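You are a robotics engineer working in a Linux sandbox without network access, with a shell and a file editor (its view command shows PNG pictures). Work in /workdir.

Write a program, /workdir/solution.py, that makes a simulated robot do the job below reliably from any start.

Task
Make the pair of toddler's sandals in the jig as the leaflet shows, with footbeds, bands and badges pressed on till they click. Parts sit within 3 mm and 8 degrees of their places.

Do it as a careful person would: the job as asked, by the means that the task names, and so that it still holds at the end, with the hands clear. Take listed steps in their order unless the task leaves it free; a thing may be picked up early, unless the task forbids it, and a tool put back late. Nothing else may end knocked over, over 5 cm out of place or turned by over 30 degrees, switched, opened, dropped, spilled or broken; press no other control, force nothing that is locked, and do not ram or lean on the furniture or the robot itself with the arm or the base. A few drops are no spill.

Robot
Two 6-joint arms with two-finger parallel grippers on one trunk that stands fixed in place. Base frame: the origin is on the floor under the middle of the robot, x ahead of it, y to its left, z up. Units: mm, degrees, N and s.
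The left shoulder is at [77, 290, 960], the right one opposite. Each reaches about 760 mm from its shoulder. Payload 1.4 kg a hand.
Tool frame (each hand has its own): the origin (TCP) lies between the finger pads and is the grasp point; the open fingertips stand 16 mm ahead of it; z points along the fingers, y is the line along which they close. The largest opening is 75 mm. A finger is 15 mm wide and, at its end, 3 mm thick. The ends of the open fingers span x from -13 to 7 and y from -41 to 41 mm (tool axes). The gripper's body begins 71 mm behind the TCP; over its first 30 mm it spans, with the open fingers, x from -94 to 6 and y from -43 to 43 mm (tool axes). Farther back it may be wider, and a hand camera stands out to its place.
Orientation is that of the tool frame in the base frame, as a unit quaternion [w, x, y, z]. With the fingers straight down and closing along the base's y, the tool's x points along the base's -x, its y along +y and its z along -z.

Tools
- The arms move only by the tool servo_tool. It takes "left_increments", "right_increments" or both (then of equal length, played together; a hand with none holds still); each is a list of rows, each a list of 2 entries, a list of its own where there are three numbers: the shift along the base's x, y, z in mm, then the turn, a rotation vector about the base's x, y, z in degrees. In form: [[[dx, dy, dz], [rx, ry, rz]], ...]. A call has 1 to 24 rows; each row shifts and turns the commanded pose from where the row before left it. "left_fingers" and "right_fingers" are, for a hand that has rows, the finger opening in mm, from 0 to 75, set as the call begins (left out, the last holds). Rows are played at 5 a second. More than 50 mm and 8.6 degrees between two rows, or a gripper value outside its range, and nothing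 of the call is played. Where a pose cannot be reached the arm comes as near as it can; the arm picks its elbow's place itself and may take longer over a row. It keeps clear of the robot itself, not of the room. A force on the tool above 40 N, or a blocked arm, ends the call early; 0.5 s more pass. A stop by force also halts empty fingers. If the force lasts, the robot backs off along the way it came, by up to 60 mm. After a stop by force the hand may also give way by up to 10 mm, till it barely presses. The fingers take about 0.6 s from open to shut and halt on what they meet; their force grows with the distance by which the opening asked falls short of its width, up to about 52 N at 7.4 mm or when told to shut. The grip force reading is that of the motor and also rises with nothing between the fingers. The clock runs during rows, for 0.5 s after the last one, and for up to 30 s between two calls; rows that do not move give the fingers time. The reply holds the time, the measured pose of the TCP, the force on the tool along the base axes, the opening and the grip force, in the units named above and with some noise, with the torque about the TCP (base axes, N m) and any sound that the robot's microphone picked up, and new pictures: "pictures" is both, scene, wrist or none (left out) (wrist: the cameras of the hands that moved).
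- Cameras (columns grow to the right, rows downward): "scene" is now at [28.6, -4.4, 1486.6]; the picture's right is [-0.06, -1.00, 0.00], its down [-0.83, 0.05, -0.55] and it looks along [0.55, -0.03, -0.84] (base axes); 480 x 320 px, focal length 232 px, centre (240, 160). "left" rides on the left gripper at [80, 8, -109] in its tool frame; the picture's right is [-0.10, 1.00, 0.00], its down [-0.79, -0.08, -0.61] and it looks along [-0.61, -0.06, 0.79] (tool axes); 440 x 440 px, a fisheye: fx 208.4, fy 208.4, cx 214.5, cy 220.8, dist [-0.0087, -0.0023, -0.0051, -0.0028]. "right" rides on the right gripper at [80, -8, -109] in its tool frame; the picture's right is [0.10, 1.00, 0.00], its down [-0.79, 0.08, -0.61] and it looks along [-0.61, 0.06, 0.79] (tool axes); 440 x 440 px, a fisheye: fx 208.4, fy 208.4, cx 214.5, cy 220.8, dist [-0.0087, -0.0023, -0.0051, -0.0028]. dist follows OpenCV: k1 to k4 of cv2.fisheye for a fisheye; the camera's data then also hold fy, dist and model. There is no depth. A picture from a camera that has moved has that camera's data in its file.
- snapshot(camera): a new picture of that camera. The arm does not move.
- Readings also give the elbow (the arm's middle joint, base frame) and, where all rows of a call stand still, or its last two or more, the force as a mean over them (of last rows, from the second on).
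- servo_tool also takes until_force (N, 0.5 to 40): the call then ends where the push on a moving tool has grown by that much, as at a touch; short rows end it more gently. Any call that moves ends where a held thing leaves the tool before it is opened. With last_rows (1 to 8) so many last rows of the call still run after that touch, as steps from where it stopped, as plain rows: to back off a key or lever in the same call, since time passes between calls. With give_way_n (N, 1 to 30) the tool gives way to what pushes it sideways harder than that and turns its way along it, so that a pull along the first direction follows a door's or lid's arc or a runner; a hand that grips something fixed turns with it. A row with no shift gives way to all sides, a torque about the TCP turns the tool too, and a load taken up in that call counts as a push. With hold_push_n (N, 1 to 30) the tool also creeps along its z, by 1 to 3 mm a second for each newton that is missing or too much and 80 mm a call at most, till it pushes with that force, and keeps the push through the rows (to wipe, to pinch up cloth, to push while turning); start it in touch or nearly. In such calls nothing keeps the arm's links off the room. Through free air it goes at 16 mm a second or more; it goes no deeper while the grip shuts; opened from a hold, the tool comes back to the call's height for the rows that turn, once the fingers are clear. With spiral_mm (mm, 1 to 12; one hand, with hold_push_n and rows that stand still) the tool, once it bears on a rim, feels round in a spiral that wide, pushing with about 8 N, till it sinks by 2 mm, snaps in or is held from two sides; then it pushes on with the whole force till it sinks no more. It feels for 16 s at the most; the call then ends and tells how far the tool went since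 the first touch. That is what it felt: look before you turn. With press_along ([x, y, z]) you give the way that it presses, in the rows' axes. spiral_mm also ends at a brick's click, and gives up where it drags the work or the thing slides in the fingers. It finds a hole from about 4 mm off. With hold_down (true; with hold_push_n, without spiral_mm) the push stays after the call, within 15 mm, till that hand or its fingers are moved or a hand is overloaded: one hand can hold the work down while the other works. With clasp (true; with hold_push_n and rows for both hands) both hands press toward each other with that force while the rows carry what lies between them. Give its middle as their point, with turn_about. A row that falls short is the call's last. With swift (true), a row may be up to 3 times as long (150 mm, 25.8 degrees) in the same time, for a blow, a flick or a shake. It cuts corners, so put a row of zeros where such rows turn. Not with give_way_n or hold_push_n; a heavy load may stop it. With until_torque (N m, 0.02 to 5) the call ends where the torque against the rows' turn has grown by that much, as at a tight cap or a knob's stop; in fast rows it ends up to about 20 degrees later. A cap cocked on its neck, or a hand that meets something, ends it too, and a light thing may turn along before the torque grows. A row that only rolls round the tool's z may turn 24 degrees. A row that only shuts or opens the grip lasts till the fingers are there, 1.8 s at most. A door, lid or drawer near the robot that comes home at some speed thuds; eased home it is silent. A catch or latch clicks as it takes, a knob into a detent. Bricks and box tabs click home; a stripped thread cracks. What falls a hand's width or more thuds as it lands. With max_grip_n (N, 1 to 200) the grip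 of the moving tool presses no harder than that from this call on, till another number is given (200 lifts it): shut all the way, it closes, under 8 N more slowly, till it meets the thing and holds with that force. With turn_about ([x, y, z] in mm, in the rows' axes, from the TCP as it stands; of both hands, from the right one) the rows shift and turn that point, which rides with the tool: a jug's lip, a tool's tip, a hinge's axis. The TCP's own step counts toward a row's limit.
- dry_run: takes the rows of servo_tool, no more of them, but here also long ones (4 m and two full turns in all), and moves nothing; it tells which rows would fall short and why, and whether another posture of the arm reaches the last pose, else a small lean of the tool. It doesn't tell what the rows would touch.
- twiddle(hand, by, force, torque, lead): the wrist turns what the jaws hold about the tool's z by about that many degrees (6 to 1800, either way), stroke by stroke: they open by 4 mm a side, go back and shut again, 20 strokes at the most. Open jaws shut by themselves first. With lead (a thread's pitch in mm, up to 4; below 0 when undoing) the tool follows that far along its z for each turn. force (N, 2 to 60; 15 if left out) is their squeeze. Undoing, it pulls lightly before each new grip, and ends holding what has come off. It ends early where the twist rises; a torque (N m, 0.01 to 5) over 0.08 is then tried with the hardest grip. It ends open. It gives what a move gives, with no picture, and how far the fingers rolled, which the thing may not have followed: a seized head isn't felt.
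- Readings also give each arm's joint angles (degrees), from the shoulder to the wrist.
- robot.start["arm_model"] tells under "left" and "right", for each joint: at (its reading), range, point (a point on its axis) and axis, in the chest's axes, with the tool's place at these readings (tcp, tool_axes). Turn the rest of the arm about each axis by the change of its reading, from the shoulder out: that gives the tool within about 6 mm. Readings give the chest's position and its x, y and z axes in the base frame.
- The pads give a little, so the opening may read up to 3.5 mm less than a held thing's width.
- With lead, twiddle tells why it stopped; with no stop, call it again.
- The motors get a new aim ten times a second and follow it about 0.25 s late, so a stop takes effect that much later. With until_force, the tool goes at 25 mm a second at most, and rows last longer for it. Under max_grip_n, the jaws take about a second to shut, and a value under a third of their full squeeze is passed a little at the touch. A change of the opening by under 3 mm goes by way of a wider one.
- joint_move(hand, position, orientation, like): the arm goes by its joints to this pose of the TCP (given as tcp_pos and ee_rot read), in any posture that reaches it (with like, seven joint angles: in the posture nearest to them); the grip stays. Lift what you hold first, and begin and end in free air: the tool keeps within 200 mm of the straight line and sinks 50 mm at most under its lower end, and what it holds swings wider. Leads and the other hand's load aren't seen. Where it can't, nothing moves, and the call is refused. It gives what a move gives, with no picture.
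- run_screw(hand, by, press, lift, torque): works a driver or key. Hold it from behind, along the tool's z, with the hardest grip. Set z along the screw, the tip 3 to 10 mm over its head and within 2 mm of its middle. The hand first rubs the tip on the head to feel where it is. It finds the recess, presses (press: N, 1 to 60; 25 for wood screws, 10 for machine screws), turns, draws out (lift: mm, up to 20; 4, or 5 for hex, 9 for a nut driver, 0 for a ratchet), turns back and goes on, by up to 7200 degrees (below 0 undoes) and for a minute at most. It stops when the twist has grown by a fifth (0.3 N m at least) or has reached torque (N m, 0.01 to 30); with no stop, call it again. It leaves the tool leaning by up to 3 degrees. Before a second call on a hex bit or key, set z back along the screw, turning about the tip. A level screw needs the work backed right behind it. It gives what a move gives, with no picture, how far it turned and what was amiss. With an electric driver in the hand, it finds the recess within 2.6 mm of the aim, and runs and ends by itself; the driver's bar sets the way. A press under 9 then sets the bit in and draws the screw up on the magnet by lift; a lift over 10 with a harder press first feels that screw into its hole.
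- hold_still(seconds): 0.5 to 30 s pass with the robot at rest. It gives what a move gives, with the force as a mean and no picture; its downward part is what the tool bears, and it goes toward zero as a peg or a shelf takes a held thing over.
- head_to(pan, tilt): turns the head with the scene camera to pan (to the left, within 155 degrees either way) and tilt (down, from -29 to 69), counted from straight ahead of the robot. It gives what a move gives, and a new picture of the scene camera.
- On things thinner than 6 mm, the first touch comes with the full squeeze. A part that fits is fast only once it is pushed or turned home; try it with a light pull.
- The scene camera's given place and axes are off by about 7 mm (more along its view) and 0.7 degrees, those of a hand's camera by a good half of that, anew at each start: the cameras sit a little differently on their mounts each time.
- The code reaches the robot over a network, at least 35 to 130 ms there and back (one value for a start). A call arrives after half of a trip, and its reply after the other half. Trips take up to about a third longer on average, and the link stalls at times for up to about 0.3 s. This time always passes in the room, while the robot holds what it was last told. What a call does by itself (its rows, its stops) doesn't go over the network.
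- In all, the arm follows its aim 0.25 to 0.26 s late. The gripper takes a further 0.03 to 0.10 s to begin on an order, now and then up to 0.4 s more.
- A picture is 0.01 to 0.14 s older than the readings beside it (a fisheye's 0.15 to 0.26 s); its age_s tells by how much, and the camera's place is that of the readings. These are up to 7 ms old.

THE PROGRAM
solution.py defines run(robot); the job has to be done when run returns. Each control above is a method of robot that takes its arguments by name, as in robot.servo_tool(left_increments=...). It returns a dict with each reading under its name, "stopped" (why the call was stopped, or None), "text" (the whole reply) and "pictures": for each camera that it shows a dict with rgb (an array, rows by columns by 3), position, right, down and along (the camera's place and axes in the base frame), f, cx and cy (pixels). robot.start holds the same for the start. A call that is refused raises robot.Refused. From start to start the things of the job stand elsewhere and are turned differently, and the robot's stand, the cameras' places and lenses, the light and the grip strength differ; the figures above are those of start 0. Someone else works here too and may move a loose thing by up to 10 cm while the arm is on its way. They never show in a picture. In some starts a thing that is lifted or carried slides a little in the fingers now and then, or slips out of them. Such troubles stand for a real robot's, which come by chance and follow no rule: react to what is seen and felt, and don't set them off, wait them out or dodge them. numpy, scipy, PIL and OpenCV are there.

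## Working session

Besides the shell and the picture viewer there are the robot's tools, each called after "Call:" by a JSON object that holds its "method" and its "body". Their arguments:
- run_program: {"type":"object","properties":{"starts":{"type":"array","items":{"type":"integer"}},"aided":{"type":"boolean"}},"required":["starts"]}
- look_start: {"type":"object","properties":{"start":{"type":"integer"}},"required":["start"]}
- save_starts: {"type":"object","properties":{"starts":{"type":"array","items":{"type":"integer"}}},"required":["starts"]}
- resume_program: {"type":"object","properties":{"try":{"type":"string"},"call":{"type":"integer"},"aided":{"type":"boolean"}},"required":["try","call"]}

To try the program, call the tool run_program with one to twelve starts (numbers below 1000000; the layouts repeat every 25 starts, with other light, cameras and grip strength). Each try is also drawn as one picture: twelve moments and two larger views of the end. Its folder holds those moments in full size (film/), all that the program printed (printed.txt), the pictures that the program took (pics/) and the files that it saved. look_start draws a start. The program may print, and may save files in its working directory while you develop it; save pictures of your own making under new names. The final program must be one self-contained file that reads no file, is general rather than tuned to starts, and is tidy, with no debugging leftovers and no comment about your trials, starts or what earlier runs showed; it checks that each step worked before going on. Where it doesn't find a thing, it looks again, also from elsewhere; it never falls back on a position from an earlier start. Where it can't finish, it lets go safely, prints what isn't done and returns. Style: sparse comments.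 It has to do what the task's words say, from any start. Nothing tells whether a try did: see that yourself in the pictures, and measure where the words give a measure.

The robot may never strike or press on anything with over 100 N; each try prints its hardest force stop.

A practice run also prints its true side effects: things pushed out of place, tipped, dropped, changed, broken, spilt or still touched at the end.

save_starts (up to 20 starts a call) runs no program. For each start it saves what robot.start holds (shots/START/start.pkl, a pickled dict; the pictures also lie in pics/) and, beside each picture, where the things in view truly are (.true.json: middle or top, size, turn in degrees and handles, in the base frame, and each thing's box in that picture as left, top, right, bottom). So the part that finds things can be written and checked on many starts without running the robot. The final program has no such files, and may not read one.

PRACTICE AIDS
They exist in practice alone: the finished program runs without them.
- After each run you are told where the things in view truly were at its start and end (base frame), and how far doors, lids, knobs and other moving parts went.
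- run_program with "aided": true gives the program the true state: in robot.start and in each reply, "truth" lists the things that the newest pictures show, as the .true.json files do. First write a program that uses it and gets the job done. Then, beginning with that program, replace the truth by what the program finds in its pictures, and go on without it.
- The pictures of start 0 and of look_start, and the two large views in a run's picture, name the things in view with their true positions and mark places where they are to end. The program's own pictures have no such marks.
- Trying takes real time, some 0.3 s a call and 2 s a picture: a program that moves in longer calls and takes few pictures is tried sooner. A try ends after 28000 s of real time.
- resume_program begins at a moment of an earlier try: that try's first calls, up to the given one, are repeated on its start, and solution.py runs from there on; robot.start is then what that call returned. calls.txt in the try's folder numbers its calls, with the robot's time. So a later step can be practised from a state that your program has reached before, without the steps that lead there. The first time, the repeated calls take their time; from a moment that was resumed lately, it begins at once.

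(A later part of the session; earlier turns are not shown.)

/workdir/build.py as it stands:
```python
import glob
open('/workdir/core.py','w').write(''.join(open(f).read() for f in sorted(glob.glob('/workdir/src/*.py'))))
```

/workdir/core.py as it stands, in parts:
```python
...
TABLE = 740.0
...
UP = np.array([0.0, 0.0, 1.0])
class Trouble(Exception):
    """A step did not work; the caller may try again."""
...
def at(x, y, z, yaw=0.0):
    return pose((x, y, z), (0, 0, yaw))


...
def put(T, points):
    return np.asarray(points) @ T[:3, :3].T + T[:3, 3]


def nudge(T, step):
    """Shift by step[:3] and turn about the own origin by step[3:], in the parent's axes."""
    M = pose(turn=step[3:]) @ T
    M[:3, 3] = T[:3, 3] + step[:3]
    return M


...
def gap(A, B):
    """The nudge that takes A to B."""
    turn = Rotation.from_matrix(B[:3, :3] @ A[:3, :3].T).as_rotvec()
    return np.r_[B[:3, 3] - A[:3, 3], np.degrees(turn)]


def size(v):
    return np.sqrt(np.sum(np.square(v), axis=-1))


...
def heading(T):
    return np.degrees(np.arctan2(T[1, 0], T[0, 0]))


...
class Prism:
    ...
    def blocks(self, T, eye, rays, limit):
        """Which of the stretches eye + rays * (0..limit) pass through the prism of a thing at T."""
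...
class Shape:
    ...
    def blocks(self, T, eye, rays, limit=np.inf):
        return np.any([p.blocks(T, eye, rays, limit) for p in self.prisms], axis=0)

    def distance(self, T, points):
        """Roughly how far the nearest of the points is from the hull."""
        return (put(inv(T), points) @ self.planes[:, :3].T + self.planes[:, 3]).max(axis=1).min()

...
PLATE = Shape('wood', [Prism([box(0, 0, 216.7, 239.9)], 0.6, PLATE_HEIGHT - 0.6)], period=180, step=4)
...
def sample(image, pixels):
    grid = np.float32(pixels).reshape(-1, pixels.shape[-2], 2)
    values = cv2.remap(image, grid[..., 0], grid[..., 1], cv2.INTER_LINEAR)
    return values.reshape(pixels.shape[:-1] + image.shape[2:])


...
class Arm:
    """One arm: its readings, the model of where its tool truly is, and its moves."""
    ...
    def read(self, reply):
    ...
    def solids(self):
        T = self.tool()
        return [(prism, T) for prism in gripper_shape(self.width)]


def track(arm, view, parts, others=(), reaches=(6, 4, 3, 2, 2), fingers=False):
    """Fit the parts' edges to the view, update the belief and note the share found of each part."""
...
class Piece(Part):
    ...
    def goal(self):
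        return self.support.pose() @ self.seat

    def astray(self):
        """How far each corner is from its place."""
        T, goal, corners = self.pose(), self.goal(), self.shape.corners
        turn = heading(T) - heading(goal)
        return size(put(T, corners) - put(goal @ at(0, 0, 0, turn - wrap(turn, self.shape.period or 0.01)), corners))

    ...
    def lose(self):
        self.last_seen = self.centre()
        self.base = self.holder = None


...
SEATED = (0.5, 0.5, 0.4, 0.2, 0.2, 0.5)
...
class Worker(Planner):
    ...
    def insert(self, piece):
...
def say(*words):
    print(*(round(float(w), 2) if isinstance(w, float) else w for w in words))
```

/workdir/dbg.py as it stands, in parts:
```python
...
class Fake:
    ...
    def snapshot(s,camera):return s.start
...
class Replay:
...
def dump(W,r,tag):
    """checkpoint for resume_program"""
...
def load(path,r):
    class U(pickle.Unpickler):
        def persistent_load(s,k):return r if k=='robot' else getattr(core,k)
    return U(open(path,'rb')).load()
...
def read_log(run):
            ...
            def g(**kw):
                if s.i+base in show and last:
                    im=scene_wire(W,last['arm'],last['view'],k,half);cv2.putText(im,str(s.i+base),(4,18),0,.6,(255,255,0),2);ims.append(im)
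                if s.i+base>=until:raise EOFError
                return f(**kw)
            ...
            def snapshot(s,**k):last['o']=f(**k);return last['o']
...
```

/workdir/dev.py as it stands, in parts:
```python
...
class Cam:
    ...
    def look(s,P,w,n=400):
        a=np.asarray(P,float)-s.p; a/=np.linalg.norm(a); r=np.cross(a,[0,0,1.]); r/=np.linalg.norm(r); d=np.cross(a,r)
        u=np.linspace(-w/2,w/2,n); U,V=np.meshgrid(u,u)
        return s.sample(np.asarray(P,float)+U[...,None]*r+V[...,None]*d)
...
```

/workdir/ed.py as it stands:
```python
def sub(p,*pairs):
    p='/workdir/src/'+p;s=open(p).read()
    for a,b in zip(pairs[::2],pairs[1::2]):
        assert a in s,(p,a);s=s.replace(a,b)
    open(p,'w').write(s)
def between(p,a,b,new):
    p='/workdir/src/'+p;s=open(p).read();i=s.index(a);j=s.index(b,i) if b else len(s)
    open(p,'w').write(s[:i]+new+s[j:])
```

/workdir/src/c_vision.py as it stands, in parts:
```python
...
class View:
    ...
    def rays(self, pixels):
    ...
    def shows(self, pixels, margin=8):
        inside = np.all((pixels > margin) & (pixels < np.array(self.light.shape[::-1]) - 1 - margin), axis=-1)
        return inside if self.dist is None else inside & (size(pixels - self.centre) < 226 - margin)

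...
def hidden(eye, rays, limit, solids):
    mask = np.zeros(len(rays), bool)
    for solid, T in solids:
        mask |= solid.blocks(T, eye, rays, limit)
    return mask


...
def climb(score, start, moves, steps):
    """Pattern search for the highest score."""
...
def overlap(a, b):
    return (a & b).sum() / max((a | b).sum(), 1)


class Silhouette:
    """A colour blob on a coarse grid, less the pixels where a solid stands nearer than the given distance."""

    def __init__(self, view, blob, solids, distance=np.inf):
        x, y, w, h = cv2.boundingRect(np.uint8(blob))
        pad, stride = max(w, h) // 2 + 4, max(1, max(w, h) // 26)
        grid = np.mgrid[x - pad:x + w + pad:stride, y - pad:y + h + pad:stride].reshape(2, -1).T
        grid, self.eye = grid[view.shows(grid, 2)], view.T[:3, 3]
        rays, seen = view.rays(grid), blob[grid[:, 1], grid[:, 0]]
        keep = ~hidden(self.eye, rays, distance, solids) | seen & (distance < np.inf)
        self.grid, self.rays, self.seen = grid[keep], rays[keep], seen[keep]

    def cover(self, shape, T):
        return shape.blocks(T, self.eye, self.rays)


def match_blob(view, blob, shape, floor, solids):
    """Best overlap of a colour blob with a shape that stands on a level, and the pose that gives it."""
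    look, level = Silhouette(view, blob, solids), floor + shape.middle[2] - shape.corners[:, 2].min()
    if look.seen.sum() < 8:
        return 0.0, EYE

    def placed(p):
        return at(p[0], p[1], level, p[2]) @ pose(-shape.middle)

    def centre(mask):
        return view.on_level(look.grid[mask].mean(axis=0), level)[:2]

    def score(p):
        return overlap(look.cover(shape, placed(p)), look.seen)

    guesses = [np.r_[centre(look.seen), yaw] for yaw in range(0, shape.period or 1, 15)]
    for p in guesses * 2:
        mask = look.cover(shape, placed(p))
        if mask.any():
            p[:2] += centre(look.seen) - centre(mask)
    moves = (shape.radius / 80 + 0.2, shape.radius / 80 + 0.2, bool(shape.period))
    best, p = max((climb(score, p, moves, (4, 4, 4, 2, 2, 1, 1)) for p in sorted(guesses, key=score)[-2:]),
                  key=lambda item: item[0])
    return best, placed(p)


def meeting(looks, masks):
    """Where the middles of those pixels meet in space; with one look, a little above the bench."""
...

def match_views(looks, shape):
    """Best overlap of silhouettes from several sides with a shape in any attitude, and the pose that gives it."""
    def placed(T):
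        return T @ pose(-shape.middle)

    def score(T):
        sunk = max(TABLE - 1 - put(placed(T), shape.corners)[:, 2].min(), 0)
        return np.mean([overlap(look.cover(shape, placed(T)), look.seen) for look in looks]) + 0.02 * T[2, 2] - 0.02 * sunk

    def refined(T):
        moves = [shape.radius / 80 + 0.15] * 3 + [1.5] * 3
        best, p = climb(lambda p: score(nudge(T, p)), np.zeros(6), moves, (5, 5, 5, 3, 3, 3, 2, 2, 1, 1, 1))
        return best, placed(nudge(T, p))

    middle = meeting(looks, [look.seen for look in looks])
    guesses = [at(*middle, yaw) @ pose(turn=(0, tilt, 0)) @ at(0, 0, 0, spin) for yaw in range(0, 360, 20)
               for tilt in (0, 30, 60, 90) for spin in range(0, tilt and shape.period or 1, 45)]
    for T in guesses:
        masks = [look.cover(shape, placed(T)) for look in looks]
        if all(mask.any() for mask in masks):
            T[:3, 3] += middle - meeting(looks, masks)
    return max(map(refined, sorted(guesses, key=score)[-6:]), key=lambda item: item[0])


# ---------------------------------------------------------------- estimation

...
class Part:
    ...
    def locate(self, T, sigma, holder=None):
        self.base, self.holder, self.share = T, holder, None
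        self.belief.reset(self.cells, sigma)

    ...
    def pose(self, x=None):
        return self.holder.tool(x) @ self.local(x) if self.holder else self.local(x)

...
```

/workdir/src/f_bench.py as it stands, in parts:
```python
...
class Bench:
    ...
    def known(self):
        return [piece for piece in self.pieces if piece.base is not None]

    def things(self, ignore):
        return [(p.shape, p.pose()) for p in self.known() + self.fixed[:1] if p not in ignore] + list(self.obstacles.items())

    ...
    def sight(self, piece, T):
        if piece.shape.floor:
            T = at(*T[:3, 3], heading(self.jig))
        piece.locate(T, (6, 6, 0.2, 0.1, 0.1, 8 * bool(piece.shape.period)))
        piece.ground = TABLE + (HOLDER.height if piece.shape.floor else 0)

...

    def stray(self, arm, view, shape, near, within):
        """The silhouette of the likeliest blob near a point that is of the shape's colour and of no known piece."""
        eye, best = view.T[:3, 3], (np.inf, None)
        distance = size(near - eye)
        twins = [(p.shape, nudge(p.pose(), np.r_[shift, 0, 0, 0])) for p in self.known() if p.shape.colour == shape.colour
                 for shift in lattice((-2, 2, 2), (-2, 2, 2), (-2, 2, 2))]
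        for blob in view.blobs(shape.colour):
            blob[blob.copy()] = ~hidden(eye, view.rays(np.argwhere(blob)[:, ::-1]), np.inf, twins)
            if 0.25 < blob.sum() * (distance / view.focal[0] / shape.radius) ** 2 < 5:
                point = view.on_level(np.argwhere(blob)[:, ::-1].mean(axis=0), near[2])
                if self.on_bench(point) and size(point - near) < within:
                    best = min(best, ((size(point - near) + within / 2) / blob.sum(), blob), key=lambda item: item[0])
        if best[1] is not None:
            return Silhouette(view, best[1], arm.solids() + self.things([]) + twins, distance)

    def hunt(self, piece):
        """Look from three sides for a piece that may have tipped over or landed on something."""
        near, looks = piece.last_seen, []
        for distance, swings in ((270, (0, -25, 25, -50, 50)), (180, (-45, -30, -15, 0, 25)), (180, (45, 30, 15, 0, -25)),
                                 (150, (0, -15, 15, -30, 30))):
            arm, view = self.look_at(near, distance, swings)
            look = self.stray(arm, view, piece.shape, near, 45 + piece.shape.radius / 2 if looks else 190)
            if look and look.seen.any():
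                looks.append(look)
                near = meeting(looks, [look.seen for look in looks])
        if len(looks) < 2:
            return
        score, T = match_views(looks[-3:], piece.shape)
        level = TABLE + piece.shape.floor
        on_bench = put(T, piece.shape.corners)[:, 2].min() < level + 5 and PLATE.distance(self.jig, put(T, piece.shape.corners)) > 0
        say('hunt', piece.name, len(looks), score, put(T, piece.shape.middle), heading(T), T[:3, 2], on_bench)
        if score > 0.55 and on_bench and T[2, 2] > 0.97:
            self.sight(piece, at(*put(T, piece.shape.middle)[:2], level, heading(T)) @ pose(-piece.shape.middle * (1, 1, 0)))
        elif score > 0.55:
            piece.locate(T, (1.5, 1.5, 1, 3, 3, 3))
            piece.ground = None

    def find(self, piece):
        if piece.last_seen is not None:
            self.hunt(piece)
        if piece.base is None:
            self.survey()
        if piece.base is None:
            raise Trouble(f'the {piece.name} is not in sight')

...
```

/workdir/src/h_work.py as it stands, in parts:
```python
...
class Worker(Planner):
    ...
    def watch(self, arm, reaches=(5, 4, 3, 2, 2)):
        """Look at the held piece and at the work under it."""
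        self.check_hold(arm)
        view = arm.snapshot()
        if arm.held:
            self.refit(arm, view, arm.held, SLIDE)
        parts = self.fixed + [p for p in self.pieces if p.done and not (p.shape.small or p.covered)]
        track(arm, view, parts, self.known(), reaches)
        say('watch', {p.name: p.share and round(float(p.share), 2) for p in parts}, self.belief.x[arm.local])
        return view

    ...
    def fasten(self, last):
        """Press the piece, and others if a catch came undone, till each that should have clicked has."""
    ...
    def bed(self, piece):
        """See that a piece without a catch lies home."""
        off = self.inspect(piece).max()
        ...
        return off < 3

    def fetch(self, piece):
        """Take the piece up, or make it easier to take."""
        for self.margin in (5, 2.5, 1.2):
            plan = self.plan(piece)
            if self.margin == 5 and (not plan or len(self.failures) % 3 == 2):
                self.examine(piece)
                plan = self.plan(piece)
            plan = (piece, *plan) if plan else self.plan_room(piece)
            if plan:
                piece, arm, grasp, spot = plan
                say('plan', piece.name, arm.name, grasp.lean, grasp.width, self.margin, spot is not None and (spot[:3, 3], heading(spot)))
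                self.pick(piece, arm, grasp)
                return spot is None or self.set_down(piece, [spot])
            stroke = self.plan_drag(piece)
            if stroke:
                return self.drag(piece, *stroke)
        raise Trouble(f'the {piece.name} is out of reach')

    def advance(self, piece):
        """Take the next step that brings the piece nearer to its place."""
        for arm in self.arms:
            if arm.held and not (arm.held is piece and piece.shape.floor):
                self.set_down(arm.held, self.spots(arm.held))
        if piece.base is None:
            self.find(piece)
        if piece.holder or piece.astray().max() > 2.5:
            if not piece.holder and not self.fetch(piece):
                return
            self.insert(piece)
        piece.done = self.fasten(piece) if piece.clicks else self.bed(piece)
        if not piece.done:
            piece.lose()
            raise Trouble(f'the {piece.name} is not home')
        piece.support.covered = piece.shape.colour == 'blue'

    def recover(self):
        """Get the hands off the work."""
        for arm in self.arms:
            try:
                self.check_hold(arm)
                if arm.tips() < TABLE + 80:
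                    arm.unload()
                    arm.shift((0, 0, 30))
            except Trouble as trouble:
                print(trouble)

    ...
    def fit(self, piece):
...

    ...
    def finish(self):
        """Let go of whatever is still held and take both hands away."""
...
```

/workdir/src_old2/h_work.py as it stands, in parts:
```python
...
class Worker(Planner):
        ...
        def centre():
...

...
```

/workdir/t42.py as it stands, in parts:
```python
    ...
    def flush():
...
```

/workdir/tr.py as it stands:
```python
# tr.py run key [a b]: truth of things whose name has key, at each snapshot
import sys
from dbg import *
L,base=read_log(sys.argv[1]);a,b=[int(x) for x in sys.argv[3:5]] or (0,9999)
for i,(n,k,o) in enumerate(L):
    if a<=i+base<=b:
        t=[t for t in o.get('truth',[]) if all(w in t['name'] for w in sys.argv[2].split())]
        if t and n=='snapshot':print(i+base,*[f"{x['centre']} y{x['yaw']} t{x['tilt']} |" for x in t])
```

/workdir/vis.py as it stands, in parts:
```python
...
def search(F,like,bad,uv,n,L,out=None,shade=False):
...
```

View /workdir/v/a.png

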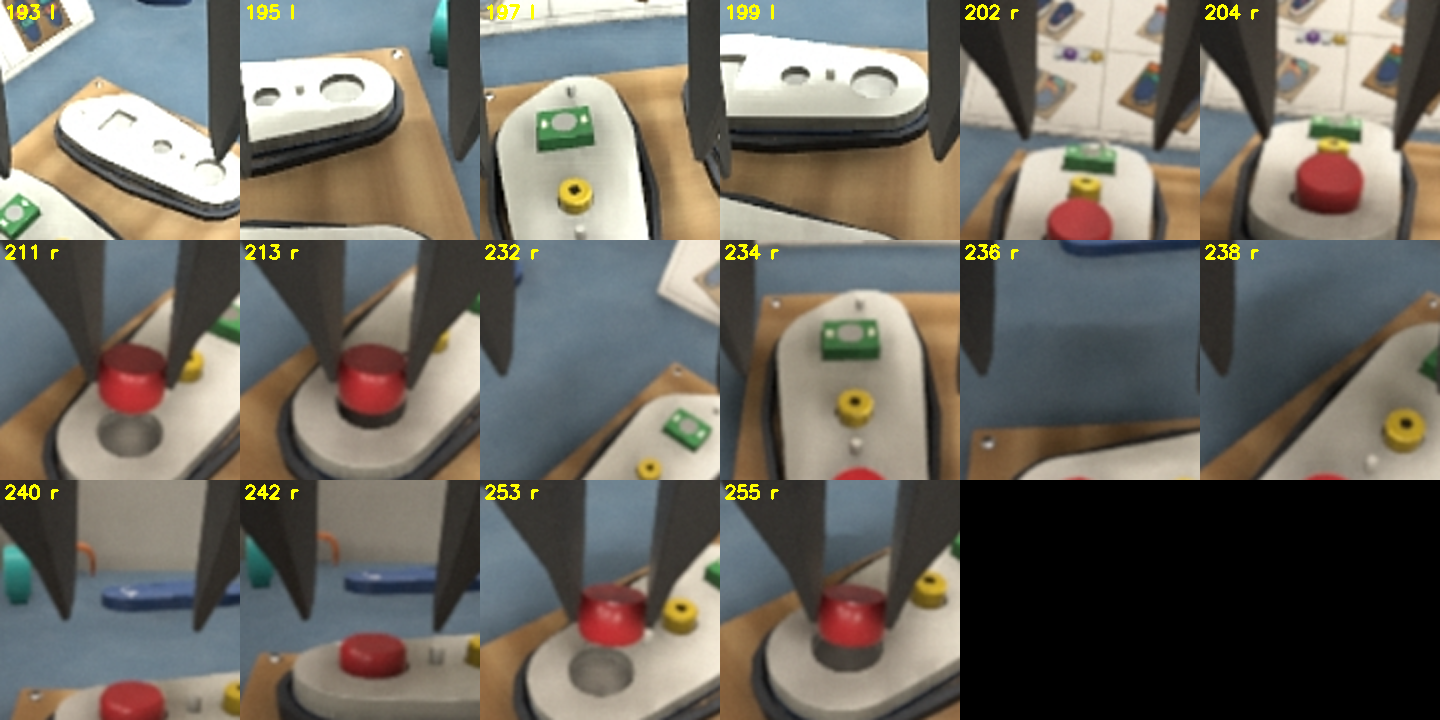

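```bash
cd /workdir; cat > /tmp/e3.py <<'EOF'
import sys; sys.path.insert(0,'/workdir')
from ed import *
between('c_vision.py','class Silhouette:','def match_blob(','''class Silhouette:
    """A colour blob on a coarse grid, less what the hand hides, and how far each ray gets among the things."""

    def __init__(self, view, blob, hand, things=()):
        x, y, w, h = cv2.boundingRect(np.uint8(blob))
        pad, stride = max(w, h) // 2 + 4, max(1, max(w, h) // 26)
        grid = np.mgrid[x - pad:x + w + pad:stride, y - pad:y + h + pad:stride].reshape(2, -1).T
        grid, self.eye = grid[view.shows(grid, 2)], view.T[:3, 3]
        self.grid = grid[~hidden(self.eye, view.rays(grid), np.inf, hand)]
        self.rays, self.seen = view.rays(self.grid), blob[self.grid[:, 1], self.grid[:, 0]]
        self.depth = np.full(len(self.rays), 2048.0)
        for step in 2.0 ** np.arange(10, -2, -1):
            self.depth -= step * hidden(self.eye, self.rays, self.depth - step, things)

    def cover(self, shape, T):
        return shape.blocks(T, self.eye, self.rays, self.depth)


''')
between('c_vision.py','def match_views(','# ---------------------------------------------------------------- estimation','''def match_views(looks, shape, tilts):
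    """Best overlap of silhouettes from several sides with a shape at about those tilts, and the pose that gives it."""
    def placed(T):
        return T @ pose(-shape.middle)

    def score(T):
        sunk = max(TABLE - 1 - put(placed(T), shape.corners)[:, 2].min(), 0)
        return np.mean([overlap(look.cover(shape, placed(T)), look.seen) for look in looks]) - 0.02 * sunk

    def refined(T):
        moves = [shape.radius / 80 + 0.15] * 3 + [1.5 * any(tilts)] * 2 + [1.5]
        best, p = climb(lambda p: score(nudge(T, p)), np.zeros(6), moves, (5, 5, 5, 3, 3, 3, 2, 2, 1, 1, 1))
        return best, placed(nudge(T, p))

    middle = meeting(looks, [look.seen for look in looks])
    guesses = [at(*middle, yaw) @ pose(turn=(0, tilt, 0)) @ at(0, 0, 0, spin) for yaw in range(0, 360, 20)
               for tilt in tilts for spin in range(0, tilt and shape.period or 1, 45)]
    for T in guesses:
        masks = [look.cover(shape, placed(T)) for look in looks]
        if all(mask.any() for mask in masks):
            T[:3, 3] += middle - meeting(looks, masks)
    return max(map(refined, sorted(guesses, key=score)[-2 * len(tilts):]), key=lambda item: item[0])


''')
between('f_bench.py','''        score, T = match_views(looks[-3:], piece.shape)''','    def find(self','''        shape = piece.shape
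        upright, tipped = (match_views(looks, shape, tilts) for tilts in ((0,), (10, 35, 60, 90)))
        score, T = upright if upright[0] > tipped[0] - (0.06 if shape.small else 0.03) else tipped
        corners = put(T, shape.corners)
        say('hunt', piece.name, len(looks), upright[0], tipped[0], put(T, shape.middle), heading(T), T[:3, 2], tipped[1][:3, 2])
        if score > 0.55:
            piece.locate(T, (1.5, 1.5, 1, 1, 1, 3))
            piece.ground = None
            if T[2, 2] > 0.98 and abs(T[2, 3] - TABLE - shape.floor) < 5 and PLATE.distance(self.jig, corners) > 0:
                self.sight(piece, at(*T[:2, 3], TABLE + shape.floor, heading(T)))

''')
sub('f_bench.py','return Silhouette(view, best[1], arm.solids() + self.things([]) + twins, distance)','return Silhouette(view, best[1], arm.solids() + twins, self.things([]))')
EOF
python3 /tmp/e3.py; python3 build.py
cat > rec.py <<'EOF'
"""records hunts for offline study"""
import pickle
def install(core,path,index):
    f=open(path,'wb');g=core.match_views
    def h(looks,shape,tilts):
        if len(tilts)==1:pickle.dump(dict(i=index(),looks=looks,shape=shape),f);f.flush()
        return g(looks,shape,tilts)
    core.match_views=h
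EOF
cat > t50.py <<'EOF'
# replay of hunts at given calls
from dbg import *
L,base=read_log('028_193')
for i0 in (191,230,265):
    r=Replay(L);r.i=0
    W=load('runs/027_start193/ck_0167.pkl',r)
    for a in W.arms:a.popped=False
    p=next(p for p in W.pieces if not p.done);p.locate(p.goal(),SEATED);p.lose()
    idx=[i for i in range(i0-base+1,len(L)) if L[i][0]=='snapshot'][:4]
    def look_at(*a):
        i=idx.pop(0);o=L[i][2];arm=[a for a in W.arms if a.name in o['pictures']][0]
        for j in (i-2,i-1):
            if L[j][0]!='snapshot':arm.read(L[j][2])
        r.i=i-1;return arm,arm.snapshot()
    W.look_at=look_at;t=time.time();W.hunt(p);print(time.time()-t,gap(p.goal(),p.pose()),p.astray().max())
EOF
OMP_NUM_THREADS=1 python3 t50.py
```

```text
hunt left heel cushion 4 0.88 0.9 [386.79 -52.78 774.81] 63.0 [0. 0. 1.] [-0.37  0.1   0.92]
12.872669458389282 [ 0.19 -0.67  5.11 -0.07 -0.12 61.81] 5.180964084300195
hunt left heel cushion 4 0.95 0.96 [385.69 -53.17 773.01] -175.5 [0. 0. 1.] [-0.1  -0.08  0.99]
13.395322561264038 [  -0.92   -1.06    3.31   -0.1     0.18 -176.69] 3.616653666174264
hunt left heel cushion 4 0.95 0.95 [385.99 -51.87 771.94] -7.5 [0. 0. 1.] [-0.03  0.01  1.  ]
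13.323711156845093 [-0.62  0.25  2.24 -0.12 -0.05 -8.69] 2.3757218895160293
```

```bash
cd /workdir; cat > /tmp/e4.py <<'EOF'
import sys; sys.path.insert(0,'/workdir')
from ed import *
sub('f_bench.py','''    def stray(self''','''    def register(self, arm, view, reaches):
        """Fit the jig and what is built in it."""
        parts = self.fixed + [p for p in self.pieces if p.done and not (p.shape.small or p.covered)]
        track(arm, view, parts, self.known(), reaches)
        say('watch', {p.name: p.share and round(float(p.share), 2) for p in parts}, self.belief.x[arm.local])

    def stray(self''','''            look = self.stray(''','''            if size(near[:2] - self.jig[:2, 3]) < 200:
                self.register(arm, view, (7, 5, 4, 3, 2, 2))
            look = self.stray(''')
sub('h_work.py','''        parts = self.fixed + [p for p in self.pieces if p.done and not (p.shape.small or p.covered)]
        track(arm, view, parts, self.known(), reaches)
        say('watch', {p.name: p.share and round(float(p.share), 2) for p in parts}, self.belief.x[arm.local])
''','''        self.register(arm, view, reaches)
''')
between('h_work.py','''        if piece.base is None:
            self.find(piece)
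        if piece.holder or''','    def recover(','''        if piece.base is None:
            self.find(piece)
            if piece.astray().max() < 5 and self.secure(piece):
                return
        if piece.holder or self.fetch(piece):
            self.insert(piece)
            if not self.secure(piece):
                piece.lose()
                raise Trouble(f'the {piece.name} is not home')

''')
sub('h_work.py','''    def fetch(self''','''    def secure(self, piece):
        piece.done = self.fasten(piece) if piece.clicks else self.bed(piece)
        piece.support.covered = piece.done and piece.shape.colour == 'blue'
        return piece.done

    def fetch(self''')
EOF
python3 /tmp/e4.py; python3 build.py
cat > sol_drop.py <<'EOF'
import sys; sys.path.insert(0,'/workdir')
from exp import *
import re,random
@harness
def run(W,r):
    r.cap=1300
    start=int(re.search(r'start(\d+)',os.getcwd())[1]);rnd=random.Random(start)
    victims=set(rnd.sample([p.name for p in W.pieces[:14]],2)+[rnd.choice([p.name for p in W.pieces[10:14]])]+([W.pieces[15].name] if start%2 else []))
    print('victims',victims)
    play=core.Arm.play
    def drop(a,rows,width=None,**o):
        if a.held and a.held.name in victims and not o and len(rows)>6 and sys._getframe(1).f_code.co_name=='travel':
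            victims.discard(a.held.name);k=rnd.randint(1,len(rows)-3)
            play(a,rows[:k]);print('DROP',a.held.name,'row',k,len(rows),a.held.centre())
            play(a,rows[k:k+2],width=a.width+16);a.holding=99
            return 'the held thing left the tool (test)'
        return play(a,rows,width,**o)
    core.Arm.play=drop
    try:
        for p in W.pieces:
            if not p.done:dump(W,r,p.name);W.fit(p)
    except Trouble as e:print('GAVE UP',e)
    dump(W,r,'end');W.finish()
EOF
cp sol_drop.py solution.py; OMP_NUM_THREADS=1 python3 t50.py | grep -v watch
```

```text
hunt left heel cushion 4 0.89 0.92 [387.3  -52.89 773.23] -175.5 [0. 0. 1.] [-0.44  0.08  0.89]
13.08118486404419 [   0.54   -0.16    3.8    -0.05    0.17 -176.63] 3.864931820772459
hunt left heel cushion 4 0.96 0.97 [386.54 -52.7  769.92] 21.5 [0. 0. 1.] [0.09 0.04 0.99]
13.214528322219849 [-0.37  0.14  0.48 -0.09 -0.06 20.26] 0.6574432669054133
hunt left heel cushion 4 0.97 0.97 [386.38 -51.74 770.93] -140.0 [0. 0. 1.] [0.08 0.01 1.  ]
13.459014177322388 [   0.15    0.39    1.41   -0.15    0.11 -140.83] 1.5055789562509834
```

Call:
{"method": "run_program", "body": {"starts": [200,216,218,224,202,203,205,206,208,209], "aided": true}}

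```text
start 200: the program ran to its end; ended at 1139 s after 595 calls; force stops 0; side effects: none; picture: runs/029_start200/film.png
truly, at the start (base frame, mm): left sandal sole middle [569.0, 181.0, 752.0], turned 168.0 degrees; heel cushion middle [512.0, 305.0, 748.0], turned 174.0 degrees; squeaker middle [522.0, 436.0, 748.0], turned 86.0 degrees; light module middle [494.0, 354.0, 748.0], turned 108.0 degrees; right sandal sole middle [646.0, -227.0, 752.0], turned -88.0 degrees; heel cushion middle [618.0, -489.0, 748.0], turned 21.0 degrees; squeaker middle [480.0, -554.0, 748.0], turned -153.0 degrees; light module middle [494.0, -264.0, 748.0], turned -105.0 degrees; left sandal footbed middle [772.0, 322.0, 747.0], turned 175.0 degrees; orange low sandal band middle [415.0, 266.0, 763.0], turned -148.0 degrees; teal high sandal band middle [404.0, 137.0, 769.0], turned 52.0 degrees; yellow star badge middle [415.0, -81.0, 759.0], turned -90.0 degrees; right sandal footbed middle [639.0, -360.0, 747.0], turned -117.0 degrees; teal low sandal band middle [476.0, -439.0, 763.0], turned 18.0 degrees; orange high sandal band middle [405.0, -235.0, 769.0], turned 75.0 degrees; purple flower badge middle [415.0, -20.0, 759.0], turned -90.0 degrees
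truly, at the end (base frame, mm): left sandal sole middle [592.0, 11.0, 764.0], turned -90.0 degrees; right sandal sole middle [591.0, -112.0, 764.0], turned -90.0 degrees; left sandal footbed middle [592.0, 11.0, 777.0], turned -90.0 degrees; orange low sandal band middle [626.0, 11.0, 796.0], turned -90.0 degrees; teal high sandal band middle [582.0, 11.0, 802.0], turned 90.0 degrees; yellow star badge middle [582.0, 10.0, 832.0], turned -89.0 degrees; right sandal footbed middle [591.0, -112.0, 777.0], turned -90.0 degrees; teal low sandal band middle [626.0, -112.0, 796.0], turned 90.0 degrees; orange high sandal band middle [582.0, -112.0, 802.0], turned 90.0 degrees; purple flower badge middle [582.0, -112.0, 832.0], turned -89.0 degrees; sealer handle middle [430.0, -600.0, 751.0], turned -90.0 degrees; timer module middle [427.0, -700.0, 757.0], turned -90.0 degrees; clamp strip middle [590.0, -577.0, 753.0], turned 0.0 degrees

start 216: the program ran to its end; ended at 865 s after 420 calls; force stops 0; side effects: none; picture: runs/029_start216/film.png
truly, at the start (base frame, mm): left sandal sole middle [231.0, 72.0, 752.0], turned 179.0 degrees; heel cushion middle [257.0, 284.0, 748.0], turned -3.0 degrees; squeaker middle [305.0, 33.0, 748.0], turned -76.0 degrees; light module middle [637.0, 185.0, 748.0], turned 121.0 degrees; right sandal sole middle [458.0, -286.0, 752.0], turned -88.0 degrees; heel cushion middle [554.0, -534.0, 748.0], turned -64.0 degrees; squeaker middle [329.0, -426.0, 748.0], turned -21.0 degrees; light module middle [312.0, -259.0, 748.0], turned 4.0 degrees; left sandal footbed middle [502.0, 197.0, 747.0], turned -98.0 degrees; orange low sandal band middle [524.0, 83.0, 763.0], turned 41.0 degrees; teal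 high sandal band middle [291.0, 218.0, 769.0], turned 8.0 degrees; yellow star badge middle [265.0, -131.0, 759.0], turned -90.0 degrees; right sandal footbed middle [493.0, -443.0, 747.0], turned -87.0 degrees; teal low sandal band middle [357.0, -534.0, 763.0], turned -79.0 degrees; orange high sandal band middle [254.0, -234.0, 769.0], turned 66.0 degrees; purple flower badge middle [265.0, -70.0, 759.0], turned -90.0 degrees
truly, at the end (base frame, mm): left sandal sole middle [442.0, -38.0, 764.0], turned -90.0 degrees; right sandal sole middle [442.0, -163.0, 764.0], turned -90.0 degrees; left sandal footbed middle [442.0, -38.0, 777.0], turned -89.0 degrees; orange low sandal band middle [477.0, -38.0, 796.0], turned 91.0 degrees; teal high sandal band middle [291.0, 218.0, 769.0], turned 8.0 degrees; yellow star badge middle [265.0, -131.0, 759.0], turned -90.0 degrees; right sandal footbed middle [442.0, -163.0, 777.0], turned -90.0 degrees; teal low sandal band middle [443.0, -283.0, 754.0], turned -87.0 degrees; orange high sandal band middle [254.0, -234.0, 769.0], turned 66.0 degrees; sealer handle middle [280.0, -650.0, 751.0], turned -90.0 degrees; timer module middle [277.0, -750.0, 757.0], turned -90.0 degrees; clamp strip middle [440.0, -627.0, 753.0], turned 0.0 degrees; clamp strip middle [440.0, -675.0, 753.0], turned 0.0 degrees; glass cloth cover middle [440.0, -745.0, 749.0], turned 0.0 degrees

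start 218: the program ran to its end; ended at 778 s after 323 calls; force stops 0; side effects: none; picture: runs/029_start218/film.png
truly, at the start (base frame, mm): left sandal sole middle [467.0, 67.0, 752.0], turned 100.0 degrees; heel cushion middle [658.0, 145.0, 748.0], turned -65.0 degrees; squeaker middle [332.0, 111.0, 748.0], turned 70.0 degrees; light module middle [633.0, 342.0, 748.0], turned -71.0 degrees; right sandal sole middle [481.0, -310.0, 752.0], turned 92.0 degrees; heel cushion middle [466.0, -430.0, 748.0], turned 0.0 degrees; squeaker middle [350.0, -447.0, 748.0], turned 83.0 degrees; light module middle [318.0, -366.0, 748.0], turned 29.0 degrees; left sandal footbed middle [470.0, 249.0, 747.0], turned -75.0 degrees; orange low sandal band middle [347.0, 381.0, 763.0], turned -177.0 degrees; teal high sandal band middle [295.0, 260.0, 769.0], turned 99.0 degrees; yellow star badge middle [265.0, -131.0, 759.0], turned -90.0 degrees; right sandal footbed middle [646.0, -444.0, 747.0], turned 76.0 degrees; teal low sandal band middle [289.0, -230.0, 763.0], turned 58.0 degrees; orange high sandal band middle [237.0, -350.0, 769.0], turned -12.0 degrees; purple flower badge middle [265.0, -70.0, 759.0], turned -90.0 degrees
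truly, at the end (base frame, mm): left sandal sole middle [442.0, -38.0, 764.0], turned -90.0 degrees; heel cushion middle [658.0, 145.0, 748.0], turned -65.0 degrees; light module middle [516.0, 1.0, 763.0], turned -54.0 degrees; right sandal sole middle [442.0, -162.0, 764.0], turned -91.0 degrees; heel cushion middle [466.0, -430.0, 748.0], turned 0.0 degrees; squeaker middle [350.0, -447.0, 748.0], turned 83.0 degrees; light module middle [318.0, -366.0, 748.0], turned 29.0 degrees; left sandal footbed middle [470.0, 249.0, 747.0], turned -75.0 degrees; orange low sandal band middle [347.0, 381.0, 763.0], turned -177.0 degrees; teal high sandal band middle [295.0, 260.0, 769.0], turned 99.0 degrees; yellow star badge middle [265.0, -131.0, 759.0], turned -90.0 degrees; right sandal footbed middle [646.0, -444.0, 747.0], turned 76.0 degrees; teal low sandal band middle [289.0, -230.0, 763.0], turned 58.0 degrees; orange high sandal band middle [237.0, -350.0, 769.0], turned -12.0 degrees; sealer handle middle [280.0, -650.0, 751.0], turned -90.0 degrees; timer module middle [277.0, -750.0, 757.0], turned -90.0 degrees

start 224: the program ran to its end; ended at 1049 s after 490 calls; force stops 0; side effects: none; picture: runs/029_start224/film.png
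truly, at the start (base frame, mm): left sandal sole middle [555.0, 141.0, 752.0], turned -81.0 degrees; heel cushion middle [768.0, 340.0, 748.0], turned 71.0 degrees; squeaker middle [486.0, 229.0, 748.0], turned -3.0 degrees; light module middle [449.0, 389.0, 748.0], turned -120.0 degrees; right sandal sole middle [621.0, -214.0, 752.0], turned 102.0 degrees; heel cushion middle [453.0, -452.0, 748.0], turned -1.0 degrees; squeaker middle [400.0, -330.0, 748.0], turned -119.0 degrees; light module middle [388.0, -475.0, 748.0], turned 144.0 degrees; left sandal footbed middle [606.0, 288.0, 747.0], turned -72.0 degrees; orange low sandal band middle [401.0, 197.0, 763.0], turned 111.0 degrees; teal high sandal band middle [574.0, 427.0, 769.0], turned -142.0 degrees; yellow star badge middle [415.0, -81.0, 759.0], turned -90.0 degrees; right sandal footbed middle [598.0, -417.0, 747.0], turned -164.0 degrees; teal low sandal band middle [407.0, -201.0, 763.0], turned -146.0 degrees; orange high sandal band middle [736.0, -431.0, 769.0], turned -44.0 degrees; purple flower badge middle [415.0, -20.0, 759.0], turned -90.0 degrees
truly, at the end (base frame, mm): left sandal sole middle [592.0, 12.0, 764.0], turned -90.0 degrees; squeaker middle [596.0, 79.0, 748.0], turned -105.0 degrees; light module middle [629.0, 12.0, 771.0], turned -90.0 degrees; right sandal sole middle [592.0, -112.0, 764.0], turned -90.0 degrees; heel cushion middle [453.0, -452.0, 748.0], turned -1.0 degrees; squeaker middle [400.0, -330.0, 748.0], turned -119.0 degrees; light module middle [388.0, -475.0, 748.0], turned 144.0 degrees; left sandal footbed middle [606.0, 288.0, 747.0], turned -72.0 degrees; orange low sandal band middle [401.0, 197.0, 763.0], turned 111.0 degrees; teal high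 sandal band middle [574.0, 427.0, 769.0], turned -142.0 degrees; yellow star badge middle [415.0, -81.0, 759.0], turned -90.0 degrees; right sandal footbed middle [598.0, -417.0, 747.0], turned -164.0 degrees; teal low sandal band middle [407.0, -201.0, 763.0], turned -146.0 degrees; orange high sandal band middle [736.0, -431.0, 769.0], turned -44.0 degrees; purple flower badge middle [415.0, -20.0, 759.0], turned -90.0 degrees; sealer handle middle [430.0, -600.0, 751.0], turned -90.0 degrees

start 202: the program ran to its end; ended at 1055 s after 555 calls; force stops 0; side effects: none; picture: runs/029_start202/film.png
truly, at the start (base frame, mm): left sandal sole middle [468.0, 232.0, 752.0], turned -85.0 degrees; heel cushion middle [548.0, 502.0, 748.0], turned -72.0 degrees; squeaker middle [260.0, 288.0, 748.0], turned -100.0 degrees; light module middle [433.0, 500.0, 748.0], turned -66.0 degrees; right sandal sole middle [502.0, -167.0, 752.0], turned 64.0 degrees; heel cushion middle [248.0, -322.0, 748.0], turned 178.0 degrees; squeaker middle [265.0, -123.0, 748.0], turned 127.0 degrees; light module middle [288.0, -74.0, 748.0], turned -94.0 degrees; left sandal footbed middle [443.0, 390.0, 747.0], turned -106.0 degrees; orange low sandal band middle [315.0, 497.0, 763.0], turned -176.0 degrees; teal high sandal band middle [244.0, 342.0, 769.0], turned -11.0 degrees; yellow star badge middle [265.0, 19.0, 759.0], turned -90.0 degrees; right sandal footbed middle [527.0, -328.0, 747.0], turned 113.0 degrees; teal low sandal band middle [282.0, 205.0, 763.0], turned 15.0 degrees; orange high sandal band middle [267.0, -387.0, 769.0], turned -153.0 degrees; purple flower badge middle [265.0, 80.0, 759.0], turned -90.0 degrees
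truly, at the end (base frame, mm): left sandal sole middle [442.0, 111.0, 764.0], turned -90.0 degrees; right sandal sole middle [442.0, -12.0, 764.0], turned -90.0 degrees; left sandal footbed middle [442.0, 111.0, 777.0], turned -89.0 degrees; orange low sandal band middle [477.0, 112.0, 796.0], turned 90.0 degrees; teal high sandal band middle [433.0, 111.0, 802.0], turned -90.0 degrees; yellow star badge middle [433.0, 110.0, 832.0], turned -88.0 degrees; right sandal footbed middle [442.0, -12.0, 777.0], turned -90.0 degrees; teal low sandal band middle [476.0, -12.0, 796.0], turned 90.0 degrees; orange high sandal band middle [432.0, -12.0, 802.0], turned -90.0 degrees; purple flower badge middle [432.0, -12.0, 832.0], turned -90.0 degrees; sealer handle middle [280.0, -500.0, 751.0], turned -90.0 degrees; timer module middle [277.0, -600.0, 757.0], turned -90.0 degrees; clamp strip middle [440.0, -525.0, 753.0], turned 0.0 degrees; clamp strip middle [440.0, -477.0, 753.0], turned 0.0 degrees; glass cloth cover middle [440.0, -595.0, 749.0], turned 0.0 degrees; spare sealer arm middle [250.0, -862.0, 776.0], turned -90.0 degrees

start 203: the program ran to its end; ended at 1767 s after 933 calls; force stops 0; side effects: none; picture: runs/029_start203/film.png
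truly, at the start (base frame, mm): left sandal sole middle [493.0, 107.0, 752.0], turned 91.0 degrees; squeaker middle [509.0, 358.0, 748.0], turned -180.0 degrees; light module middle [373.0, 282.0, 748.0], turned -67.0 degrees; right sandal sole middle [500.0, -294.0, 752.0], turned -83.0 degrees; heel cushion middle [283.0, -420.0, 748.0], turned 2.0 degrees; squeaker middle [356.0, -370.0, 748.0], turned -104.0 degrees; light module middle [350.0, -444.0, 748.0], turned -102.0 degrees; left sandal footbed middle [509.0, 225.0, 747.0], turned -96.0 degrees; orange low sandal band middle [295.0, 234.0, 763.0], turned -46.0 degrees; teal high sandal band middle [295.0, 368.0, 769.0], turned -20.0 degrees; yellow star badge middle [265.0, -131.0, 759.0], turned -90.0 degrees; right sandal footbed middle [522.0, -439.0, 747.0], turned -117.0 degrees; teal low sandal band middle [327.0, -285.0, 763.0], turned 139.0 degrees; orange high sandal band middle [238.0, -225.0, 769.0], turned -72.0 degrees; purple flower badge middle [265.0, -70.0, 759.0], turned -90.0 degrees
truly, at the end (base frame, mm): left sandal sole middle [441.0, -38.0, 764.0], turned -90.0 degrees; right sandal sole middle [442.0, -162.0, 764.0], turned -90.0 degrees; left sandal footbed middle [441.0, -38.0, 777.0], turned -89.0 degrees; orange low sandal band middle [475.0, -37.0, 796.0], turned -90.0 degrees; teal high sandal band middle [431.0, -38.0, 802.0], turned -90.0 degrees; yellow star badge middle [431.0, -39.0, 832.0], turned -90.0 degrees; right sandal footbed middle [442.0, -162.0, 777.0], turned -90.0 degrees; teal low sandal band middle [477.0, -162.0, 796.0], turned 90.0 degrees; orange high sandal band middle [433.0, -162.0, 802.0], turned -90.0 degrees; purple flower badge middle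 [437.0, -164.0, 838.0], turned -91.0 degrees; sealer handle middle [280.0, -650.0, 751.0], turned -90.0 degrees; clamp strip middle [440.0, -627.0, 753.0], turned 0.0 degrees; timer module middle [277.0, -750.0, 757.0], turned -90.0 degrees; clamp strip middle [440.0, -675.0, 753.0], turned 0.0 degrees; glass cloth cover middle [440.0, -745.0, 749.0], turned 0.0 degrees

start 205: the program ran to its end; ended at 1471 s after 714 calls; force stops 0; side effects: none; picture: runs/029_start205/film.png
truly, at the start (base frame, mm): left sandal sole middle [735.0, 394.0, 752.0], turned 88.0 degrees; heel cushion middle [486.0, 383.0, 748.0], turned -8.0 degrees; squeaker middle [391.0, 233.0, 748.0], turned -13.0 degrees; light module middle [374.0, 401.0, 748.0], turned 103.0 degrees; right sandal sole middle [534.0, -195.0, 752.0], turned -87.0 degrees; heel cushion middle [364.0, -323.0, 748.0], turned 77.0 degrees; squeaker middle [368.0, -427.0, 748.0], turned -30.0 degrees; light module middle [336.0, -227.0, 748.0], turned -26.0 degrees; left sandal footbed middle [574.0, 271.0, 747.0], turned 96.0 degrees; orange low sandal band middle [376.0, 155.0, 763.0], turned 137.0 degrees; teal high sandal band middle [494.0, 160.0, 769.0], turned 115.0 degrees; yellow star badge middle [365.0, -31.0, 759.0], turned -90.0 degrees; right sandal footbed middle [600.0, -325.0, 747.0], turned -88.0 degrees; teal low sandal band middle [423.0, -445.0, 763.0], turned 110.0 degrees; orange high sandal band middle [573.0, -439.0, 769.0], turned -139.0 degrees; purple flower badge middle [365.0, 30.0, 759.0], turned -90.0 degrees
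truly, at the end (base frame, mm): left sandal sole middle [542.0, 62.0, 764.0], turned -90.0 degrees; right sandal sole middle [542.0, -62.0, 764.0], turned -90.0 degrees; left sandal footbed middle [542.0, 62.0, 777.0], turned -90.0 degrees; orange low sandal band middle [440.0, 181.0, 762.0], turned -61.0 degrees; teal high sandal band middle [494.0, 160.0, 769.0], turned 115.0 degrees; yellow star badge middle [365.0, -31.0, 759.0], turned -90.0 degrees; right sandal footbed middle [542.0, -62.0, 777.0], turned -90.0 degrees; teal low sandal band middle [423.0, -445.0, 763.0], turned 110.0 degrees; orange high sandal band middle [573.0, -439.0, 769.0], turned -139.0 degrees; purple flower badge middle [365.0, 30.0, 759.0], turned -90.0 degrees; sealer handle middle [380.0, -550.0, 751.0], turned -90.0 degrees; timer module middle [377.0, -650.0, 757.0], turned -90.0 degrees; clamp strip middle [540.0, -527.0, 753.0], turned 0.0 degrees; clamp strip middle [540.0, -575.0, 753.0], turned 0.0 degrees

start 206: the program ran to its end; ended at 810 s after 432 calls; force stops 0; side effects: none; picture: runs/029_start206/film.png
truly, at the start (base frame, mm): left sandal sole middle [559.0, 166.0, 752.0], turned -81.0 degrees; heel cushion middle [476.0, 296.0, 748.0], turned 12.0 degrees; squeaker middle [420.0, 361.0, 748.0], turned 44.0 degrees; light module middle [342.0, 392.0, 748.0], turned 52.0 degrees; right sandal sole middle [534.0, -437.0, 752.0], turned 78.0 degrees; heel cushion middle [613.0, -265.0, 748.0], turned -127.0 degrees; squeaker middle [493.0, -520.0, 748.0], turned 170.0 degrees; light module middle [380.0, -322.0, 748.0], turned 100.0 degrees; left sandal footbed middle [640.0, 301.0, 747.0], turned -77.0 degrees; orange low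 sandal band middle [345.0, 126.0, 763.0], turned 147.0 degrees; teal high sandal band middle [367.0, 205.0, 769.0], turned 53.0 degrees; yellow star badge middle [315.0, -81.0, 759.0], turned -90.0 degrees; right sandal footbed middle [495.0, -267.0, 747.0], turned -147.0 degrees; teal low sandal band middle [297.0, -407.0, 763.0], turned 100.0 degrees; orange high sandal band middle [307.0, -296.0, 769.0], turned 39.0 degrees; purple flower badge middle [315.0, -20.0, 759.0], turned -90.0 degrees
truly, at the end (base frame, mm): left sandal sole middle [491.0, 12.0, 764.0], turned -90.0 degrees; right sandal sole middle [492.0, -112.0, 764.0], turned -90.0 degrees; left sandal footbed middle [491.0, 12.0, 777.0], turned -90.0 degrees; orange low sandal band middle [526.0, 12.0, 796.0], turned 90.0 degrees; teal high sandal band middle [427.0, 150.0, 754.0], turned 54.0 degrees; yellow star badge middle [315.0, -81.0, 759.0], turned -90.0 degrees; right sandal footbed middle [492.0, -112.0, 777.0], turned -90.0 degrees; teal low sandal band middle [526.0, -112.0, 796.0], turned 89.0 degrees; orange high sandal band middle [307.0, -296.0, 769.0], turned 39.0 degrees; purple flower badge middle [315.0, -20.0, 759.0], turned -90.0 degrees; sealer handle middle [330.0, -600.0, 751.0], turned -90.0 degrees; timer module middle [327.0, -700.0, 757.0], turned -90.0 degrees; clamp strip middle [490.0, -577.0, 753.0], turned 0.0 degrees; clamp strip middle [490.0, -625.0, 753.0], turned 0.0 degrees; glass cloth cover middle [490.0, -695.0, 749.0], turned 0.0 degrees

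start 208: the program ran to its end; ended at 901 s after 503 calls; force stops 0; side effects: none; picture: runs/029_start208/film.png
truly, at the start (base frame, mm): left sandal sole middle [532.0, 149.0, 752.0], turned -93.0 degrees; heel cushion middle [679.0, 67.0, 748.0], turned 138.0 degrees; squeaker middle [431.0, 276.0, 748.0], turned 59.0 degrees; light module middle [352.0, 311.0, 748.0], turned -22.0 degrees; right sandal sole middle [512.0, -229.0, 752.0], turned -89.0 degrees; heel cushion middle [387.0, -217.0, 748.0], turned 144.0 degrees; squeaker middle [341.0, -447.0, 748.0], turned -29.0 degrees; light module middle [508.0, -419.0, 748.0], turned 44.0 degrees; left sandal footbed middle [616.0, 279.0, 747.0], turned -115.0 degrees; orange low sandal band middle [392.0, 132.0, 763.0], turned -172.0 degrees; teal high sandal band middle [653.0, 409.0, 769.0], turned 66.0 degrees; yellow star badge middle [365.0, -81.0, 759.0], turned -90.0 degrees; right sandal footbed middle [569.0, -334.0, 747.0], turned 85.0 degrees; teal low sandal band middle [664.0, -512.0, 763.0], turned -178.0 degrees; orange high sandal band middle [409.0, -375.0, 769.0], turned -132.0 degrees; purple flower badge middle [365.0, -20.0, 759.0], turned -90.0 degrees
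truly, at the end (base frame, mm): left sandal sole middle [542.0, 11.0, 764.0], turned -90.0 degrees; right sandal sole middle [541.0, -111.0, 764.0], turned -90.0 degrees; left sandal footbed middle [542.0, 11.0, 777.0], turned -89.0 degrees; orange low sandal band middle [576.0, 12.0, 796.0], turned -90.0 degrees; teal high sandal band middle [532.0, 11.0, 802.0], turned -90.0 degrees; right sandal footbed middle [541.0, -111.0, 777.0], turned -90.0 degrees; teal low sandal band middle [576.0, -111.0, 796.0], turned 90.0 degrees; orange high sandal band middle [532.0, -112.0, 802.0], turned -89.0 degrees; purple flower badge middle [532.0, -112.0, 832.0], turned -88.0 degrees; sealer handle middle [380.0, -600.0, 751.0], turned -90.0 degrees; timer module middle [377.0, -700.0, 757.0], turned -90.0 degrees; clamp strip middle [540.0, -577.0, 753.0], turned 0.0 degrees; clamp strip middle [540.0, -625.0, 753.0], turned 0.0 degrees; glass cloth cover middle [540.0, -695.0, 749.0], turned 0.0 degrees

start 209: the program ran to its end; ended at 1809 s after 980 calls; force stops 0; side effects: none; picture: runs/029_start209/film.png
truly, at the start (base frame, mm): left sandal sole middle [415.0, 137.0, 752.0], turned -94.0 degrees; heel cushion middle [246.0, 144.0, 748.0], turned 59.0 degrees; squeaker middle [297.0, -3.0, 748.0], turned 83.0 degrees; light module middle [285.0, 200.0, 748.0], turned 70.0 degrees; right sandal sole middle [415.0, -311.0, 752.0], turned 96.0 degrees; heel cushion middle [518.0, -520.0, 748.0], turned 138.0 degrees; squeaker middle [299.0, -248.0, 748.0], turned -153.0 degrees; light module middle [264.0, -197.0, 748.0], turned 156.0 degrees; left sandal footbed middle [620.0, 258.0, 747.0], turned -178.0 degrees; orange low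 sandal band middle [338.0, 324.0, 763.0], turned 104.0 degrees; teal high sandal band middle [419.0, 326.0, 769.0], turned 57.0 degrees; yellow star badge middle [265.0, -131.0, 759.0], turned -90.0 degrees; right sandal footbed middle [548.0, -438.0, 747.0], turned -93.0 degrees; teal low sandal band middle [241.0, -308.0, 763.0], turned 91.0 degrees; orange high sandal band middle [275.0, -432.0, 769.0], turned 138.0 degrees; purple flower badge middle [265.0, -70.0, 759.0], turned -90.0 degrees
truly, at the end (base frame, mm): left sandal sole middle [442.0, -37.0, 764.0], turned -90.0 degrees; right sandal sole middle [441.0, -162.0, 764.0], turned -90.0 degrees; left sandal footbed middle [442.0, -37.0, 777.0], turned -90.0 degrees; orange low sandal band middle [476.0, -37.0, 796.0], turned 90.0 degrees; teal high sandal band middle [432.0, -37.0, 802.0], turned 91.0 degrees; yellow star badge middle [432.0, -39.0, 832.0], turned -88.0 degrees; right sandal footbed middle [441.0, -162.0, 777.0], turned -89.0 degrees; teal low sandal band middle [475.0, -161.0, 796.0], turned 90.0 degrees; orange high sandal band middle [431.0, -162.0, 802.0], turned 91.0 degrees; purple flower badge middle [433.0, -162.0, 838.0], turned -149.0 degrees; sealer handle middle [280.0, -650.0, 751.0], turned -90.0 degrees; clamp strip middle [440.0, -627.0, 753.0], turned 0.0 degrees; timer module middle [277.0, -750.0, 757.0], turned -90.0 degrees; clamp strip middle [440.0, -675.0, 753.0], turned 0.0 degrees; glass cloth cover middle [440.0, -745.0, 749.0], turned 0.0 degrees
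```

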